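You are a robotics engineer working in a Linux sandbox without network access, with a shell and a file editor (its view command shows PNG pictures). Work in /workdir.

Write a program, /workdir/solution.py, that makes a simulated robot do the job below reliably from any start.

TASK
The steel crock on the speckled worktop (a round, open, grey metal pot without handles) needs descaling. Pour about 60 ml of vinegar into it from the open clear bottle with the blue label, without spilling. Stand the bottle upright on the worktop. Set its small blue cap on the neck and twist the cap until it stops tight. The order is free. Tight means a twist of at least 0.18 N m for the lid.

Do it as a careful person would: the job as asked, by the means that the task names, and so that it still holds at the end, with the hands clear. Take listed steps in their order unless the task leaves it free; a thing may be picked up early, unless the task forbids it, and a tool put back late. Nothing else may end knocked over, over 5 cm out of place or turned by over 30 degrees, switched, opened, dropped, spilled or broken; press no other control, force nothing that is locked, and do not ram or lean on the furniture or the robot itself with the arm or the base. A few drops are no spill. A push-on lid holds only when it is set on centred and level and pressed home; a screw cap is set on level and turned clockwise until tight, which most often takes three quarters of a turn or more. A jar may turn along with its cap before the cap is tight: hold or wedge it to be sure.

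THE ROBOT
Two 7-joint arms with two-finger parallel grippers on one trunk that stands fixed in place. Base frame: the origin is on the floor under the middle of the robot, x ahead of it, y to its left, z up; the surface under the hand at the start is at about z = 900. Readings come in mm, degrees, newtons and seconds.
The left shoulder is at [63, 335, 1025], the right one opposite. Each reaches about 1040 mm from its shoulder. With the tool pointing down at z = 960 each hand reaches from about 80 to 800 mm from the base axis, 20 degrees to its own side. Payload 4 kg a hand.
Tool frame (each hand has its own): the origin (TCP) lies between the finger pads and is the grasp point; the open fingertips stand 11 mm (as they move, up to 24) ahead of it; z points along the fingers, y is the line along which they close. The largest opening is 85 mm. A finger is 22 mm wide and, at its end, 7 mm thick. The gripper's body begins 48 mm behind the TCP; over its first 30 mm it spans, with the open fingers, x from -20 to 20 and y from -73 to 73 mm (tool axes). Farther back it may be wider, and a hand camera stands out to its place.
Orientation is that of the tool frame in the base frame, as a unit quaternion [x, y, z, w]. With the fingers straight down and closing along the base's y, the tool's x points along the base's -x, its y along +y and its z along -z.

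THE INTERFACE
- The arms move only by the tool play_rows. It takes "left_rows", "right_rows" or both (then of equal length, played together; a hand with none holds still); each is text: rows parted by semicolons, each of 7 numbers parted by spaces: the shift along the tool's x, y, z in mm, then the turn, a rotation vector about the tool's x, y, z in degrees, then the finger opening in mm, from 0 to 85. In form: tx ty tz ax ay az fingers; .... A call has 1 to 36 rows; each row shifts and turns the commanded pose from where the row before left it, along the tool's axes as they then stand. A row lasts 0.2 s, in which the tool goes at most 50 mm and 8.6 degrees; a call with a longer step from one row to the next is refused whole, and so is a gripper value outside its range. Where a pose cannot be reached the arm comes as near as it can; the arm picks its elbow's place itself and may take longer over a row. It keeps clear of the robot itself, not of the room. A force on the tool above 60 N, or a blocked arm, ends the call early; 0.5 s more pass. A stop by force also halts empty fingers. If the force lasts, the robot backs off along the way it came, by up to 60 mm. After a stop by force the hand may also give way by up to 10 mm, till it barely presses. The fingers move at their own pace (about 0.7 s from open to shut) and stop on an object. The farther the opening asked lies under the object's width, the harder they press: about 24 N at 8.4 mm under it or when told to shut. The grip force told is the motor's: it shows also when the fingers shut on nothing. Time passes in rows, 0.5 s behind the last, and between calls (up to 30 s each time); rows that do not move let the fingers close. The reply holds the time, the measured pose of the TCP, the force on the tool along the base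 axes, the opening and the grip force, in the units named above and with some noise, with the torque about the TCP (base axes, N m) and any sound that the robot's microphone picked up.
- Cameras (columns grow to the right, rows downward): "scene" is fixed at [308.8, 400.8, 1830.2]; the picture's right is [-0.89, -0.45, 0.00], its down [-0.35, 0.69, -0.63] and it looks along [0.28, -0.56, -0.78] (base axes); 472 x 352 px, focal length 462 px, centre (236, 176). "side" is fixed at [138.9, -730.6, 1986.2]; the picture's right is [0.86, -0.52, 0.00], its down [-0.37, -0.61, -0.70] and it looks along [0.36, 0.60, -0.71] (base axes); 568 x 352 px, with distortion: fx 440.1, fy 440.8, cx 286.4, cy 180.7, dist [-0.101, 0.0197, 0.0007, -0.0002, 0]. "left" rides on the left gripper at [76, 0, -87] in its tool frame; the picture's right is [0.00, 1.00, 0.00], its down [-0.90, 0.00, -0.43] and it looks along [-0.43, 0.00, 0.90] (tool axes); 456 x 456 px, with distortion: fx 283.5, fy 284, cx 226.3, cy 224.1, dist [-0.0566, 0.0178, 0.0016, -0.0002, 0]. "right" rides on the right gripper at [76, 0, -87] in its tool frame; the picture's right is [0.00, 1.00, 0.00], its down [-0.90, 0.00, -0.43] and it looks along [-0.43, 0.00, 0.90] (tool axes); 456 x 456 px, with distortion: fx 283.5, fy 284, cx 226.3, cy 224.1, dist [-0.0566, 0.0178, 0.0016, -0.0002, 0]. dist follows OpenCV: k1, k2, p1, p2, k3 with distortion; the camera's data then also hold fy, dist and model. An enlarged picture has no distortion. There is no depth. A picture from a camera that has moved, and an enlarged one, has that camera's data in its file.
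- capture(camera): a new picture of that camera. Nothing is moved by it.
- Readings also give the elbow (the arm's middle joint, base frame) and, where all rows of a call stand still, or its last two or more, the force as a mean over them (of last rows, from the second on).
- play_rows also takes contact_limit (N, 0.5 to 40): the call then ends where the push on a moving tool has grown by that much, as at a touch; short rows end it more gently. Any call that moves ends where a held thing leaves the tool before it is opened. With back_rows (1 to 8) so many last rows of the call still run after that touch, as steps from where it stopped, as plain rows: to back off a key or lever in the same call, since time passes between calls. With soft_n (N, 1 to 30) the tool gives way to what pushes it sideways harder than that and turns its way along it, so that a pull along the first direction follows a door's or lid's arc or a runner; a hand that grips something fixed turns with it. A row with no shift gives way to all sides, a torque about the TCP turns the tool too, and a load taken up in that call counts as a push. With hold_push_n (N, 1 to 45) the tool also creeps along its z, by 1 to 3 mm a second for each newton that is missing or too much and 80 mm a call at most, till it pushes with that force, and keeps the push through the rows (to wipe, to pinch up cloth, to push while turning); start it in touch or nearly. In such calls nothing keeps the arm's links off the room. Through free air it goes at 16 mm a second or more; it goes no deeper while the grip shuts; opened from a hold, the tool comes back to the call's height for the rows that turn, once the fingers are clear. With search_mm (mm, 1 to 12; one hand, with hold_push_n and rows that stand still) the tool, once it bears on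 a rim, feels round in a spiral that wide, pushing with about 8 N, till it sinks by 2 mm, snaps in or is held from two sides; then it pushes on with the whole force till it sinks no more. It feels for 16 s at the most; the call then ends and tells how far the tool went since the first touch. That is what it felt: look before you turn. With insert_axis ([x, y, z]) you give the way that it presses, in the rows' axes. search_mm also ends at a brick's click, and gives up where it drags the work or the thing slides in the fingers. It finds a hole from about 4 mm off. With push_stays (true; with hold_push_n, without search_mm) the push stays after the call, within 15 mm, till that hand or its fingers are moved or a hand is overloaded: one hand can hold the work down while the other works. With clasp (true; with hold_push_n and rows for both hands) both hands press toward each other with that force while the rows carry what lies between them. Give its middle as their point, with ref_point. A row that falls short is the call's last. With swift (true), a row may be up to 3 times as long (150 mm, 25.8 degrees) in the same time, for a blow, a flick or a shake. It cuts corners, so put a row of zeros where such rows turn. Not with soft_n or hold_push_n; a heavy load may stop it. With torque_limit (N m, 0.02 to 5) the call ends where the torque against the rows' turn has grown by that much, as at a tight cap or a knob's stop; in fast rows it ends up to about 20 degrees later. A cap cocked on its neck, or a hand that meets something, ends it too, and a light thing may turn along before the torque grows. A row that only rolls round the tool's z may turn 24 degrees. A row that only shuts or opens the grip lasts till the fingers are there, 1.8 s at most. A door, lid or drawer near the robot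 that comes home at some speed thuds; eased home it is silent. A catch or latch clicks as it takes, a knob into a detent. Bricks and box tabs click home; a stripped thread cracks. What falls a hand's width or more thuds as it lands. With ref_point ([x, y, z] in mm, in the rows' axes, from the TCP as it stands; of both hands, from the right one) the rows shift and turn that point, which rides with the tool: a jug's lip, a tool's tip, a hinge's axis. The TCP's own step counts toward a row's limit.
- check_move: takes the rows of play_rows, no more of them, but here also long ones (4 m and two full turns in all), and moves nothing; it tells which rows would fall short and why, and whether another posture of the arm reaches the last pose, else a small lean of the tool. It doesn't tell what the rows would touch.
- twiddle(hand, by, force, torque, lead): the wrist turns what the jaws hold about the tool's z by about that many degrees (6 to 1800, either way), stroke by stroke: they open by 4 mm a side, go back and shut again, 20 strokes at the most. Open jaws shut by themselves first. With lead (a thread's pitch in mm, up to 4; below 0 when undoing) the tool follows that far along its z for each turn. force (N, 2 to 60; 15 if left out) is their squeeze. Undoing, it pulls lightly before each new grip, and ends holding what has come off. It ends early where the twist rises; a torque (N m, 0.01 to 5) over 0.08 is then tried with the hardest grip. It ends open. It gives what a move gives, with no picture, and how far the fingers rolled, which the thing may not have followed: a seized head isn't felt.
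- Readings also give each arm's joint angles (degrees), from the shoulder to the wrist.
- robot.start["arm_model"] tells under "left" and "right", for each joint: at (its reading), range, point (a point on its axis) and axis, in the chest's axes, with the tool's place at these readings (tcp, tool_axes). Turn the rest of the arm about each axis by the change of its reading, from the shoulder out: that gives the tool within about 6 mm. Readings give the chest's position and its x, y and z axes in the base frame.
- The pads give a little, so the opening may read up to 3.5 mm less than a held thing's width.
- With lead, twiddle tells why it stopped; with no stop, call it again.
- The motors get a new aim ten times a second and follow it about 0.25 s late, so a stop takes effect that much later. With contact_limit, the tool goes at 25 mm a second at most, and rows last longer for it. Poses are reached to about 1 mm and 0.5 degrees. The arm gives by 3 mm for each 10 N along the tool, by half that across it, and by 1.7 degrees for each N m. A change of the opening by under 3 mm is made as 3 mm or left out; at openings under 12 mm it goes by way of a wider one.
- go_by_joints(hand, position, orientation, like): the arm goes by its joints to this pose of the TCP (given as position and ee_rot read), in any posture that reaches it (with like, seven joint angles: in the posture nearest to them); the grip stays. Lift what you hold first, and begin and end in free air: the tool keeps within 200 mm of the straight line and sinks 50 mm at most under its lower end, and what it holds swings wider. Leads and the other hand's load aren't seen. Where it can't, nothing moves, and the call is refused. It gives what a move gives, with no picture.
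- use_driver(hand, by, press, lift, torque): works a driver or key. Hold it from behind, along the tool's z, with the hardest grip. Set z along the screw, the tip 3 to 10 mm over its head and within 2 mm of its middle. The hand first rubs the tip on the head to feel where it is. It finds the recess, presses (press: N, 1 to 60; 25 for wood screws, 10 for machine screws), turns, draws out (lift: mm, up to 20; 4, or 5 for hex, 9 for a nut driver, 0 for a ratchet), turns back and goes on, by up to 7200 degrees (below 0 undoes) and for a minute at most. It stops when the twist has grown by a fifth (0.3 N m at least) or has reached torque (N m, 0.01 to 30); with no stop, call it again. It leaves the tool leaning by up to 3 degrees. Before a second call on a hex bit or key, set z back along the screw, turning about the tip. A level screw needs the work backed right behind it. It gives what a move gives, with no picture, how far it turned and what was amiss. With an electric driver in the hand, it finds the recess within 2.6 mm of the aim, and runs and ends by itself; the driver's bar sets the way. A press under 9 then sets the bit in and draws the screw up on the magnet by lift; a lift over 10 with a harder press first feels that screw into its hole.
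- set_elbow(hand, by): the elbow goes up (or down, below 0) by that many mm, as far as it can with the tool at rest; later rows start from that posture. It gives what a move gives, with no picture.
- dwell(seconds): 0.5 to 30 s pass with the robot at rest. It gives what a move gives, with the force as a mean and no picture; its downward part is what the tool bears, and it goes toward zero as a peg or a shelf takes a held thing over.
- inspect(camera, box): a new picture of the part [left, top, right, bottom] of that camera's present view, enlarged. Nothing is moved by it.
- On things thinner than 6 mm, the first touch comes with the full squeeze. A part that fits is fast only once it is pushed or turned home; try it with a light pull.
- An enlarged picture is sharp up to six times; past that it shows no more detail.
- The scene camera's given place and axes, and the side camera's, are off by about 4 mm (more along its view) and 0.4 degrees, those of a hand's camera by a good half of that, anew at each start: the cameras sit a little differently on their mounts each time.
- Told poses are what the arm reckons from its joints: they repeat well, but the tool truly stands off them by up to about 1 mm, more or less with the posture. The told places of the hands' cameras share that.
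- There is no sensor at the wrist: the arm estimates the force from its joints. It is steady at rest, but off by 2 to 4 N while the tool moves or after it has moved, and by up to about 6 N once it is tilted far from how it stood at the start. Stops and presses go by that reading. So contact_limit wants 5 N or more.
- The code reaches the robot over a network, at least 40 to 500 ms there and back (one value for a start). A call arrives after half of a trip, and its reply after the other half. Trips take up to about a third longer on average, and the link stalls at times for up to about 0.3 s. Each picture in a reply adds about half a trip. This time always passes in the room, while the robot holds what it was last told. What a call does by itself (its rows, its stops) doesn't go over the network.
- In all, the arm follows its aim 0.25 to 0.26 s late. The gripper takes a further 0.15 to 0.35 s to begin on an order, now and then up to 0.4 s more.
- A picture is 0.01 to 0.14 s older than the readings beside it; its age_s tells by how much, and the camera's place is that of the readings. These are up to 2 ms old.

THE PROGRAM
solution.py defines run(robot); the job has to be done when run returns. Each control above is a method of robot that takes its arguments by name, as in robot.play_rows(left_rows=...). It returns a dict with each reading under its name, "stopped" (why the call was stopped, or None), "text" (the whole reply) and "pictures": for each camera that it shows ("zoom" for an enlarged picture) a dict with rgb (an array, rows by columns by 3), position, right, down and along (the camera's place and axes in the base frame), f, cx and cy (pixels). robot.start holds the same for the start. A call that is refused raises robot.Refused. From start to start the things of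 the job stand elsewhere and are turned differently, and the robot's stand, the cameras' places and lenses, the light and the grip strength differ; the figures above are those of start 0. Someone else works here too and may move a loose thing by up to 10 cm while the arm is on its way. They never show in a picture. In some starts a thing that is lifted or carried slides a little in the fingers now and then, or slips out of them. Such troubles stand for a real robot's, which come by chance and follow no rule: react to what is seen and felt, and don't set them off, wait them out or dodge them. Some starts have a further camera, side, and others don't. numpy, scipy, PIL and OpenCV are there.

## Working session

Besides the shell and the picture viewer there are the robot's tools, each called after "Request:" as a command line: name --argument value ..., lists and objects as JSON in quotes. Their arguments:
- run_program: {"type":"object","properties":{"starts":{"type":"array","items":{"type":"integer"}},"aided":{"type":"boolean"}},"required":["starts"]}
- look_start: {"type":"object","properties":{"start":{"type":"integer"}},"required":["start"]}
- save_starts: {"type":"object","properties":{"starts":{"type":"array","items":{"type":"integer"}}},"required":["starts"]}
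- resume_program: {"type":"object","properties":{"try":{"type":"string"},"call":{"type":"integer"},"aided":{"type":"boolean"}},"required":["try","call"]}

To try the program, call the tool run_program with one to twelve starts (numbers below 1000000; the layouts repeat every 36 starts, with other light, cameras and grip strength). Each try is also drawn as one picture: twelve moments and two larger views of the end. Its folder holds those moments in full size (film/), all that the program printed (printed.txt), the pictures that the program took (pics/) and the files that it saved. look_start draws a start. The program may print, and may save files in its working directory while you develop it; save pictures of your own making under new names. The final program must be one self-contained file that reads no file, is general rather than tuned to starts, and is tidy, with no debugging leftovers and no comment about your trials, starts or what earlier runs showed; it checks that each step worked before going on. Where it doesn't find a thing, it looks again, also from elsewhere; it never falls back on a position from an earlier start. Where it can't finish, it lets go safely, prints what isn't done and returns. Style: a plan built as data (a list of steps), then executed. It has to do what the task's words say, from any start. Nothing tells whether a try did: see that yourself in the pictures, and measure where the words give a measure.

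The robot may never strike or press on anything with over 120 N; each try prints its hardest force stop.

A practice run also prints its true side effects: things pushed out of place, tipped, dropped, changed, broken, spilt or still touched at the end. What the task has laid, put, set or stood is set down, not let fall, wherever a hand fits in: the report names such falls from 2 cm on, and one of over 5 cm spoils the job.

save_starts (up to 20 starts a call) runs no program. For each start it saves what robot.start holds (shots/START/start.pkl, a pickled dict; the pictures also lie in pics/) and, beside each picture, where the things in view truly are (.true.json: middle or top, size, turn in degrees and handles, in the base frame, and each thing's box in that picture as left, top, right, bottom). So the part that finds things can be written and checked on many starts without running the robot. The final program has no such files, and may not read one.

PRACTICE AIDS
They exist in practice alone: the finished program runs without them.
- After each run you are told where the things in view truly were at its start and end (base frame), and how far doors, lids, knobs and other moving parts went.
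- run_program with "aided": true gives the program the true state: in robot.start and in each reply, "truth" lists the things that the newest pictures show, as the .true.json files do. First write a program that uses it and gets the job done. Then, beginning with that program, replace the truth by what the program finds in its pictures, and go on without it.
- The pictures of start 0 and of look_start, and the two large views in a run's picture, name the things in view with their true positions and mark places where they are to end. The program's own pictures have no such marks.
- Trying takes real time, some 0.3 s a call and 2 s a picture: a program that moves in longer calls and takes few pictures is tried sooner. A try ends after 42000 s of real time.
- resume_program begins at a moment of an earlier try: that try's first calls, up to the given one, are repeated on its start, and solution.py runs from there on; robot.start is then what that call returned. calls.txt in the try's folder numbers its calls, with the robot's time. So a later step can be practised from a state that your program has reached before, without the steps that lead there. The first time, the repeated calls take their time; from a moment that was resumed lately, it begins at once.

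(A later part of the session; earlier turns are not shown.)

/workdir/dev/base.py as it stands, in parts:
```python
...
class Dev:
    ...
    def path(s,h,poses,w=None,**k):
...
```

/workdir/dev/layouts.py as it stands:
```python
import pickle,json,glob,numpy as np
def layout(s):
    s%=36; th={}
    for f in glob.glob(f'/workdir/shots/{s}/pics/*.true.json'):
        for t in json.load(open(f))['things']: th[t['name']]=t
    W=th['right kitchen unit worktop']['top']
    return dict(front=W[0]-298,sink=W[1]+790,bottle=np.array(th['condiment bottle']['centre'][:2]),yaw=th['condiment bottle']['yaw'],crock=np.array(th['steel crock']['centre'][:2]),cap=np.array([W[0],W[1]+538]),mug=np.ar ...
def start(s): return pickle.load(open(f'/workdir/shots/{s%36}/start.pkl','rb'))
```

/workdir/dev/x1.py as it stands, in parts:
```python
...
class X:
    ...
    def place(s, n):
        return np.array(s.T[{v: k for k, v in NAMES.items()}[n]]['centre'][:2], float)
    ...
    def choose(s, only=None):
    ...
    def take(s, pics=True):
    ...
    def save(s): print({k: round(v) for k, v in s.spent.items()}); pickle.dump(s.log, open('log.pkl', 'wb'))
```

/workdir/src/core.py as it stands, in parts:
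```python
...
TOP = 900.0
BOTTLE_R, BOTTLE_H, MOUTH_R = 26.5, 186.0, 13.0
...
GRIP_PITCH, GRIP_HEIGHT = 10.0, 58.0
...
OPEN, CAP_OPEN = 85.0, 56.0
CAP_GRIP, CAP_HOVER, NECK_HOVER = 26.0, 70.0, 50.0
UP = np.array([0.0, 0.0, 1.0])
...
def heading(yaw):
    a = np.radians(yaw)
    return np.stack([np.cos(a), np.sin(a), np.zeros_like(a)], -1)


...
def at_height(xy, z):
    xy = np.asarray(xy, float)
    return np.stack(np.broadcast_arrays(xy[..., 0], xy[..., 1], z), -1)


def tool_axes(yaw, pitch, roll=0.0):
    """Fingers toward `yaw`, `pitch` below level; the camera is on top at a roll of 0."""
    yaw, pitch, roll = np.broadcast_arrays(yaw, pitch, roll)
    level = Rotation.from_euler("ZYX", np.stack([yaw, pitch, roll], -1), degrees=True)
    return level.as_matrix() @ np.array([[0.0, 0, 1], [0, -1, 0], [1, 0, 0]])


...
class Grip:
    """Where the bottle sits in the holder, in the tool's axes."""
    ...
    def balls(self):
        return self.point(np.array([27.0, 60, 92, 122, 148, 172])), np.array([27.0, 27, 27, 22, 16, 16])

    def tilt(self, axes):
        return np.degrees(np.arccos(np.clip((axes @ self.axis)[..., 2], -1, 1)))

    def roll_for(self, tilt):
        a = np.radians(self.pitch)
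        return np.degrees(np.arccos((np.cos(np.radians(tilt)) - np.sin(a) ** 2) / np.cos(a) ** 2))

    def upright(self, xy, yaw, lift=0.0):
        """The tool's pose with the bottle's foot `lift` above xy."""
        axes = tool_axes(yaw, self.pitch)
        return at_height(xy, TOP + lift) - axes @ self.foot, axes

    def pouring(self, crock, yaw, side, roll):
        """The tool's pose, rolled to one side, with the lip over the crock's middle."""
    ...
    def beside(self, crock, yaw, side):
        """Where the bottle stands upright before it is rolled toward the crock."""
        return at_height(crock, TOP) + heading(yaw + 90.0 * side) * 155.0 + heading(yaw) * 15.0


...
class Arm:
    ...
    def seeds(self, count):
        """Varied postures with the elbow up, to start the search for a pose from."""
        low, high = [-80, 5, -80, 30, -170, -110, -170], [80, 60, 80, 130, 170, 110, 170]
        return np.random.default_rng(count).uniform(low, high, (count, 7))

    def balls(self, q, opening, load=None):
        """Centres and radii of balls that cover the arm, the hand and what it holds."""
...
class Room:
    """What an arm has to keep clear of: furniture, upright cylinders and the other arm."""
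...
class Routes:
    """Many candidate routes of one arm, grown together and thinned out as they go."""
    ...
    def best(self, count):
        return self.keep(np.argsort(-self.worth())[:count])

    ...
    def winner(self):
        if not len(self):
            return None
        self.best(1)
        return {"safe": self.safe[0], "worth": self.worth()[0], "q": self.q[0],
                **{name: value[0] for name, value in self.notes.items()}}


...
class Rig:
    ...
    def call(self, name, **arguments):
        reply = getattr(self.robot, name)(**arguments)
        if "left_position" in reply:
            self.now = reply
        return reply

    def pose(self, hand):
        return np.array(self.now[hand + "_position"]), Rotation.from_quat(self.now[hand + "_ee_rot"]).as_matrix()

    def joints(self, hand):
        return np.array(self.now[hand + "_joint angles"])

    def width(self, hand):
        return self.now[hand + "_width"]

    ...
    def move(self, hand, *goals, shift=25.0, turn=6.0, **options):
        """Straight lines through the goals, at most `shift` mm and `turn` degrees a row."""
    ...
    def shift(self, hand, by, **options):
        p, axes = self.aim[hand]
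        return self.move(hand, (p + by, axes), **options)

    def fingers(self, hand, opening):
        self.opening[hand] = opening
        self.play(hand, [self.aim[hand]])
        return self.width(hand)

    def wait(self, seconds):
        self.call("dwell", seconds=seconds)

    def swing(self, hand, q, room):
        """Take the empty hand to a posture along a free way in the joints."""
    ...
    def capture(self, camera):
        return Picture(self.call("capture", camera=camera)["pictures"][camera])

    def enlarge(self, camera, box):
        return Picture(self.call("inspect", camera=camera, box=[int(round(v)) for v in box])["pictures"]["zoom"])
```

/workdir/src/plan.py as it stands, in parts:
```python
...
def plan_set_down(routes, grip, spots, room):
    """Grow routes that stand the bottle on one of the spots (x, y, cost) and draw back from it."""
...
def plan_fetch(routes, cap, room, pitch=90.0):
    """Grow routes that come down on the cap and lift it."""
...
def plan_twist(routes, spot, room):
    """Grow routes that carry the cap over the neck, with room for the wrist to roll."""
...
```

```bash
cd /workdir; python3 - <<'EOF'
import sys; sys.path.insert(0,'dev')
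from layouts import *
for s in range(36):
    L=layout(s); print(s,L['cap'],L['crock']-L['cap'],'%.0f'%np.linalg.norm(L['cap']-L['crock']),'b-cap %.0f'%np.linalg.norm(L['cap']-L['bottle']),'b-crock %.0f'%np.linalg.norm(L['crock']-L['bottle']),'b-front %.0f'%(L['bottle'][0]-L['front']), 'b-mug %.0f'%(np.linalg.norm(L['mug']-L['bottle']) if L['mug'] is not None else -1),start(s)['left_position'],start(s)['right_position'])
EOF
```

```text
0 [630. -30.] [228. 132.] 263 b-cap 182 b-crock 440 b-front 178 b-mug 243 [356.0, 122.0, 1235.9] [326.2, -186.9, 1236.1]
1 [580.  20.] [ 164. -226.] 279 b-cap 320 b-crock 428 b-front 36 b-mug 368 [367.8, 78.0, 1235.7] [307.7, -216.7, 1236.0]
2 [580.  20.] [ 142. -161.] 215 b-cap 176 b-crock 362 b-front 123 b-mug -1 [346.1, 146.7, 1236.2] [344.4, -150.5, 1236.0]
3 [630.  20.] [119.   3.] 119 b-cap 414 b-crock 460 b-front 197 b-mug 152 [374.3, 41.3, 1236.0] [339.1, -310.5, 1236.3]
4 [630.  20.] [ 100. -222.] 243 b-cap 499 b-crock 346 b-front 169 b-mug 144 [375.7, -23.1, 1235.2] [299.3, -349.3, 1236.5]
5 [580.  20.] [106. -28.] 110 b-cap 220 b-crock 171 b-front 392 b-mug 385 [354.1, 127.1, 1235.8] [315.8, -205.0, 1235.9]
6 [580. -30.] [213.  17.] 214 b-cap 90 b-crock 134 b-front 384 b-mug 399 [340.6, 159.6, 1260.4] [330.0, -179.4, 1236.8]
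7 [580.  20.] [  43. -247.] 251 b-cap 234 b-crock 258 b-front 108 b-mug -1 [369.0, 74.9, 1236.1] [310.8, -211.4, 1236.0]
8 [580. -30.] [157.  49.] 164 b-cap 222 b-crock 366 b-front 90 b-mug 401 [346.3, 147.1, 1235.9] [350.6, -136.6, 1236.1]
9 [630.  20.] [  32. -169.] 172 b-cap 225 b-crock 239 b-front 99 b-mug -1 [365.5, 88.2, 1236.2] [330.7, -179.7, 1236.2]
10 [680.  70.] [ 44. 115.] 123 b-cap 198 b-crock 316 b-front 300 b-mug -1 [342.5, 155.9, 1236.4] [346.3, -145.9, 1236.0]
11 [630.  20.] [ -37. -132.] 137 b-cap 244 b-crock 176 b-front 85 b-mug -1 [372.4, 53.8, 1236.0] [314.2, -206.7, 1235.9]
12 [580.  70.] [206. 187.] 278 b-cap 83 b-crock 266 b-front 263 b-mug 534 [315.6, 205.7, 1235.8] [367.8, -80.9, 1236.0]
13 [630. -30.] [185. 146.] 236 b-cap 169 b-crock 354 b-front 320 b-mug 212 [353.7, 127.3, 1236.1] [292.0, -591.9, 1236.0]
14 [580.  20.] [218. -70.] 229 b-cap 134 b-crock 282 b-front 238 b-mug 300 [360.5, 106.8, 1235.8] [316.9, -202.2, 1260.8]
15 [680.  70.] [119. 198.] 231 b-cap 215 b-crock 364 b-front 434 b-mug 424 [341.7, 156.9, 1268.1] [329.0, -554.2, 1236.2]
16 [630. -30.] [181. -20.] 182 b-cap 217 b-crock 395 b-front 85 b-mug -1 [362.8, 99.7, 1236.1] [336.7, -168.5, 1257.6]
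17 [630.  70.] [101.  84.] 131 b-cap 191 b-crock 320 b-front 124 b-mug 314 [327.2, 185.7, 1236.1] [363.4, -98.1, 1236.1]
18 [580.  20.] [192.  14.] 193 b-cap 108 b-crock 222 b-front 304 b-mug 282 [353.7, 128.3, 1236.0] [323.9, -192.2, 1264.0]
19 [630.  70.] [110.  32.] 115 b-cap 223 b-crock 209 b-front 320 b-mug 548 [303.3, 222.4, 1235.7] [373.8, -41.6, 1236.0]
20 [680.  20.] [ 152. -177.] 233 b-cap 171 b-crock 305 b-front 156 b-mug -1 [359.4, 113.5, 1236.3] [320.1, -197.4, 1235.9]
21 [630. -80.] [176.  66.] 188 b-cap 275 b-crock 454 b-front 23 b-mug 365 [366.2, 83.2, 1236.2] [342.5, -154.3, 1236.3]
22 [580.  20.] [226. 191.] 296 b-cap 61 b-crock 271 b-front 287 b-mug -1 [322.1, 195.1, 1236.5] [357.9, -115.7, 1236.4]
23 [680.  20.] [104. 164.] 194 b-cap 94 b-crock 226 b-front 213 b-mug -1 [312.7, 208.0, 1236.4] [356.0, -120.4, 1264.0]
24 [630.  20.] [ 115. -325.] 345 b-cap 529 b-crock 259 b-front 251 b-mug 148 [373.6, 335.3, 1129.4] [261.8, -377.8, 1235.7]
25 [630.  20.] [177. -33.] 180 b-cap 148 b-crock 229 b-front 276 b-mug -1 [362.6, 100.7, 1235.9] [320.0, -198.2, 1235.9]
26 [580.  20.] [204. 137.] 246 b-cap 281 b-crock 518 b-front 25 b-mug 374 [319.1, 199.1, 1236.0] [346.2, -148.0, 1236.5]
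27 [630.  20.] [236. -43.] 240 b-cap 227 b-crock 451 b-front 84 b-mug 240 [360.5, 109.3, 1235.5] [339.3, -164.0, 1236.0]
28 [680.  70.] [181. 125.] 220 b-cap 105 b-crock 313 b-front 258 b-mug -1 [342.3, 157.7, 1236.4] [362.3, -100.7, 1235.8]
29 [630.  20.] [168.   1.] 168 b-cap 242 b-crock 409 b-front 59 b-mug 469 [351.0, 135.7, 1236.1] [344.4, -151.2, 1236.2]
30 [630.  20.] [138.  69.] 154 b-cap 238 b-crock 376 b-front 180 b-mug -1 [351.5, 133.7, 1256.9] [331.2, -178.0, 1236.1]
31 [680.  20.] [  -6. -130.] 130 b-cap 279 b-crock 150 b-front 262 b-mug -1 [367.8, 79.3, 1236.1] [320.8, -196.2, 1236.0]
32 [630.  20.] [119. -10.] 119 b-cap 302 b-crock 270 b-front 412 b-mug -1 [371.3, 59.2, 1236.2] [305.3, -219.5, 1235.8]
33 [630.  20.] [222. 113.] 249 b-cap 309 b-crock 557 b-front 15 b-mug 296 [338.4, 164.3, 1236.0] [343.2, -154.5, 1236.2]
34 [580.  20.] [ 86. 130.] 156 b-cap 225 b-crock 363 b-front 309 b-mug 353 [344.7, 150.2, 1236.0] [295.4, -589.4, 1236.0]
35 [630. -30.] [224.  63.] 233 b-cap 249 b-crock 457 b-front 66 b-mug 453 [329.1, 182.5, 1257.6] [345.0, -150.2, 1236.0]
```

```bash
cd /workdir; cat >> dev/x1.py <<'EOF'

    def stand(s):
        rig, h, o, g = s.rig, s.holder, s.helper, Grip()
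        arm, oa = rig.arm[h], rig.arm[o]
        room = s.room(h, ['bottle'])
        spots = np.array([(x, y, 0) for x in s.front + np.array([70, 110, 150, 190]) for y in np.arange(-400, s.sink - 110, 60)])
        spots = spots[[min(np.hypot(p[0] - c[0], p[1] - c[1]) - c[2] for c in room.cylinders) > 110 for p in spots]]
        r = plan_set_down(Routes(arm, rig.joints(h)), g, spots, room).best(200); best = None
        for i in range(len(r)):
            if any((r['spot'][i] == r['spot'][j]).all() for j in range(i)): continue
            c, rad = arm.balls(r['trace'][i, -2], 53); cyl = s.room(o, ['bottle', 'cap']).cylinders
            f = plan_fetch(Routes(oa, oa.seeds(20)), s.place('cap'), Room(s.front, s.sink, cyl + [(*r['spot'][i, :2], 27, 150)], (c[0], rad))).best(20)
            w = plan_twist(f, r['spot'][i, :2], Room(s.front, s.sink, cyl, (c[0][:12], rad[:12]))).winner()
            if w is not None and (best is None or w['worth'] > best[1]['worth']): best = (i, w)
            if best and best[1]['safe'] > 0.9: break
        i, s.fetch = best; s.spot = r['spot'][i, :2]; s.yaw = yaw = r['stand_yaw'][i]; lift = r['return_lift'][i]
        print('spot', s.spot, yaw, lift, s.fetch['safe'], s.fetch['q'])
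        rig.move(h, (at_height(rig.aim[h][0], TOP + g.height + lift), rig.aim[h][1]), g.upright(s.spot, yaw, lift), g.upright(s.spot, yaw, 8), shift=20, turn=5)
        rig.wait(0.5); f0 = rig.now[h + '_ft_force']
        rig.move(h, g.upright(s.spot, yaw, -4), shift=2, contact_limit=5)
        print('down', rig.pose(h)[0], f0, rig.now[h + '_ft_force'])
    def pick(s):
        rig, o, w = s.rig, s.helper, s.fetch
        rig.fingers(o, CAP_OPEN)
        print('swing', rig.swing(o, w['posture'], s.room(o)), rig.joints(o), w['posture'])
        axes = tool_axes(w['cap_yaw'], 90.)
        rig.move(o, (at_height(s.place('cap'), TOP + CAP_HOVER), axes)); rig.capture(o)
        print('cap', s.T['lid'])
        rig.move(o, (at_height(s.place('cap'), TOP + CAP_GRIP), axes), shift=10)
        print('w', rig.fingers(o, 0), rig.now[o + '_grasp_force'], rig.now[o + '_ft_force']); rig.capture(o)
        rig.move(o, (at_height(s.place('cap'), TOP + CAP_HOVER), axes), (w['above'], axes), shift=15); rig.capture(o)
        print('cap in hand', rig.width(o), rig.pose(o)[1].T @ (s.T['lid']['centre'] - rig.pose(o)[0]), s.T['lid']['tilt'])
        s.neck_axes = tool_axes(w['neck_yaw'], 90.)
        rig.move(o, (at_height(w['above'], TOP + BOTTLE_H + NECK_HOVER), axes), (at_height(s.place('bottle'), TOP + BOTTLE_H + NECK_HOVER), s.neck_axes), shift=20)
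        rig.capture(o); rig.capture(s.holder); rig.capture('scene')
    def state(s, tag):
        rig, o = s.rig, s.helper; n = rig.now; t = s.T['lid']; b = s.T['condiment bottle']
        print(tag, rig.pose(o)[0], 'F', n[o + '_ft_force'], 'M', n[o + '_moment'], 'w', rig.width(o), 'q7', rig.joints(o)[6], '| lid', t['centre'], t['yaw'], t['tilt'], 'bottle', b['centre'], b['yaw'], b['tilt'], '| hF', n[s.holder + '_ft_force'], n[s.holder + '_moment'])
EOF
cat > dev/e6.py <<'EOF'

def capping(x, mode):
    rig = x.rig
    x.stand(); x.pick(); o = x.helper
    x.state('hover')
    neck = x.place('bottle')
    rig.move(o, (at_height(neck, TOP + BOTTLE_H + 32), x.neck_axes), shift=10); rig.capture(o); x.state('near')
    rig.move(o, (at_height(neck, TOP + BOTTLE_H), x.neck_axes), shift=2, contact_limit=5); rig.capture(o); x.state('touch')
    for k in range(3):
        if mode == 0:
            r = rig.call('twiddle', hand=o, by=360, force=15, torque=0.25, lead=3)
            print({a: b for a, b in r.items() if not a.startswith(('left', 'right', 'chest', 'text', 'truth'))})
        else:
            r = rig.call('play_rows', **{o + '_rows': ';'.join(['0 0 0 0 0 10 0'] * 12)}, hold_push_n=5, torque_limit=0.3)
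            print({a: b for a, b in r.items() if not a.startswith(('left', 'right', 'chest', 'text', 'truth'))})
        rig.capture(o); x.state('turn')
        if mode == 1:
            if r['stopped']: break
            rig.call('play_rows', **{o + '_rows': ';'.join(['0 0 0 0 0 0 44'] + ['0 0 0 0 0 -20 44'] * 6 + ['0 0 0 0 0 0 0'])})
    rig.aim[o] = rig.pose(o); rig.fingers(o, CAP_OPEN); rig.shift(o, UP * 40); rig.capture(o); x.state('end')
    h = x.holder; rig.aim[h] = rig.pose(h); rig.fingers(h, OPEN); rig.shift(h, -heading(x.yaw) * 100); rig.capture(h)

def retained(x, tilt):
    rig, h, g, r = x.rig, x.holder, Grip(), x.route
    crock = x.place('crock'); pose = lambda roll: g.pouring(crock, r['pour_yaw'], r['side'], np.array(float(roll)))
    side = g.upright(g.beside(crock, r['pour_yaw'], r['side']), r['pour_yaw'], r['carry_lift'])
    rig.move(h, (at_height(rig.aim[h][0], TOP + g.height + r['carry_lift']), rig.aim[h][1]), side, shift=20, turn=5)
    rig.move(h, pose(60), pose(75), pose(84), shift=15, turn=4)
    rig.move(h, *[pose(a) for a in np.linspace(84, g.roll_for(tilt), 4)[1:]], turn=0.6)
    rig.wait(8); rig.capture(x.helper); print('TILT', tilt, g.tilt(rig.pose(h)[1]), x.T['condiment bottle']['tilt'])
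    rig.move(h, pose(75), pose(60), side, shift=15, turn=4); rig.wait(2); rig.enlarge(h, [118, 130, 338, 350])
    p, axes = side
    rig.move(h, (at_height(p, TOP + 190) - heading(r['pour_yaw']) * 20 + heading(r['pour_yaw'] + 90 * r['side']) * 60, axes), shift=20)
    rig.move(h, (rig.aim[h][0], tool_axes(r['pour_yaw'], GRIP_PITCH, r['side'] * 125)), turn=6)
    rig.wait(5)

def run(robot):
    x = X(robot)
    todo = {510: ('cap', 0), 405: ('cap', 1), 501: ('cap', 0), 545: ('cap', 1)}
    bx = int(x.place('bottle')[0])
    try:
        x.choose()
        if not x.take(): return
        if bx in todo: capping(x, todo[bx][1])
        else: retained(x, TILTS[bx])
    finally:
        x.save()
EOF
python3 - <<'EOF'
import sys; sys.path.insert(0,'/workdir/dev')
from layouts import *
T={int(layout(s)['bottle'][0]):t for s,t in zip((1,3,7,8,9,13,14,16),(90,92,93.5,95,96,97,98,100))}
print(T,[layout(s)['bottle'] for s in (0,2,4,12)])
open('/workdir/dev/e6.py','a').write('TILTS=%r\n'%T)
print([s+36*k for s,k in zip((0,2,4,12,1,3,7,8,9,13,14,16),(11,57,203,999,2501,7003,12001,15555,20000,23456,27000,313))])
EOF
cat src/core.py src/picture.py src/plan.py dev/x1.py dev/e6.py > solution.py; python3 -c "import solution"
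```

```text
{318: 90, 529: 92, 390: 93.5, 372: 95, 431: 96, 652: 97, 520: 98, 417: 100} [array([ 510., -167.]), array([405.,  34.]), array([ 501., -462.]), array([545., 145.])]
[396, 2054, 7312, 35976, 90037, 252111, 432043, 559988, 720009, 844429, 972014, 11284]
```

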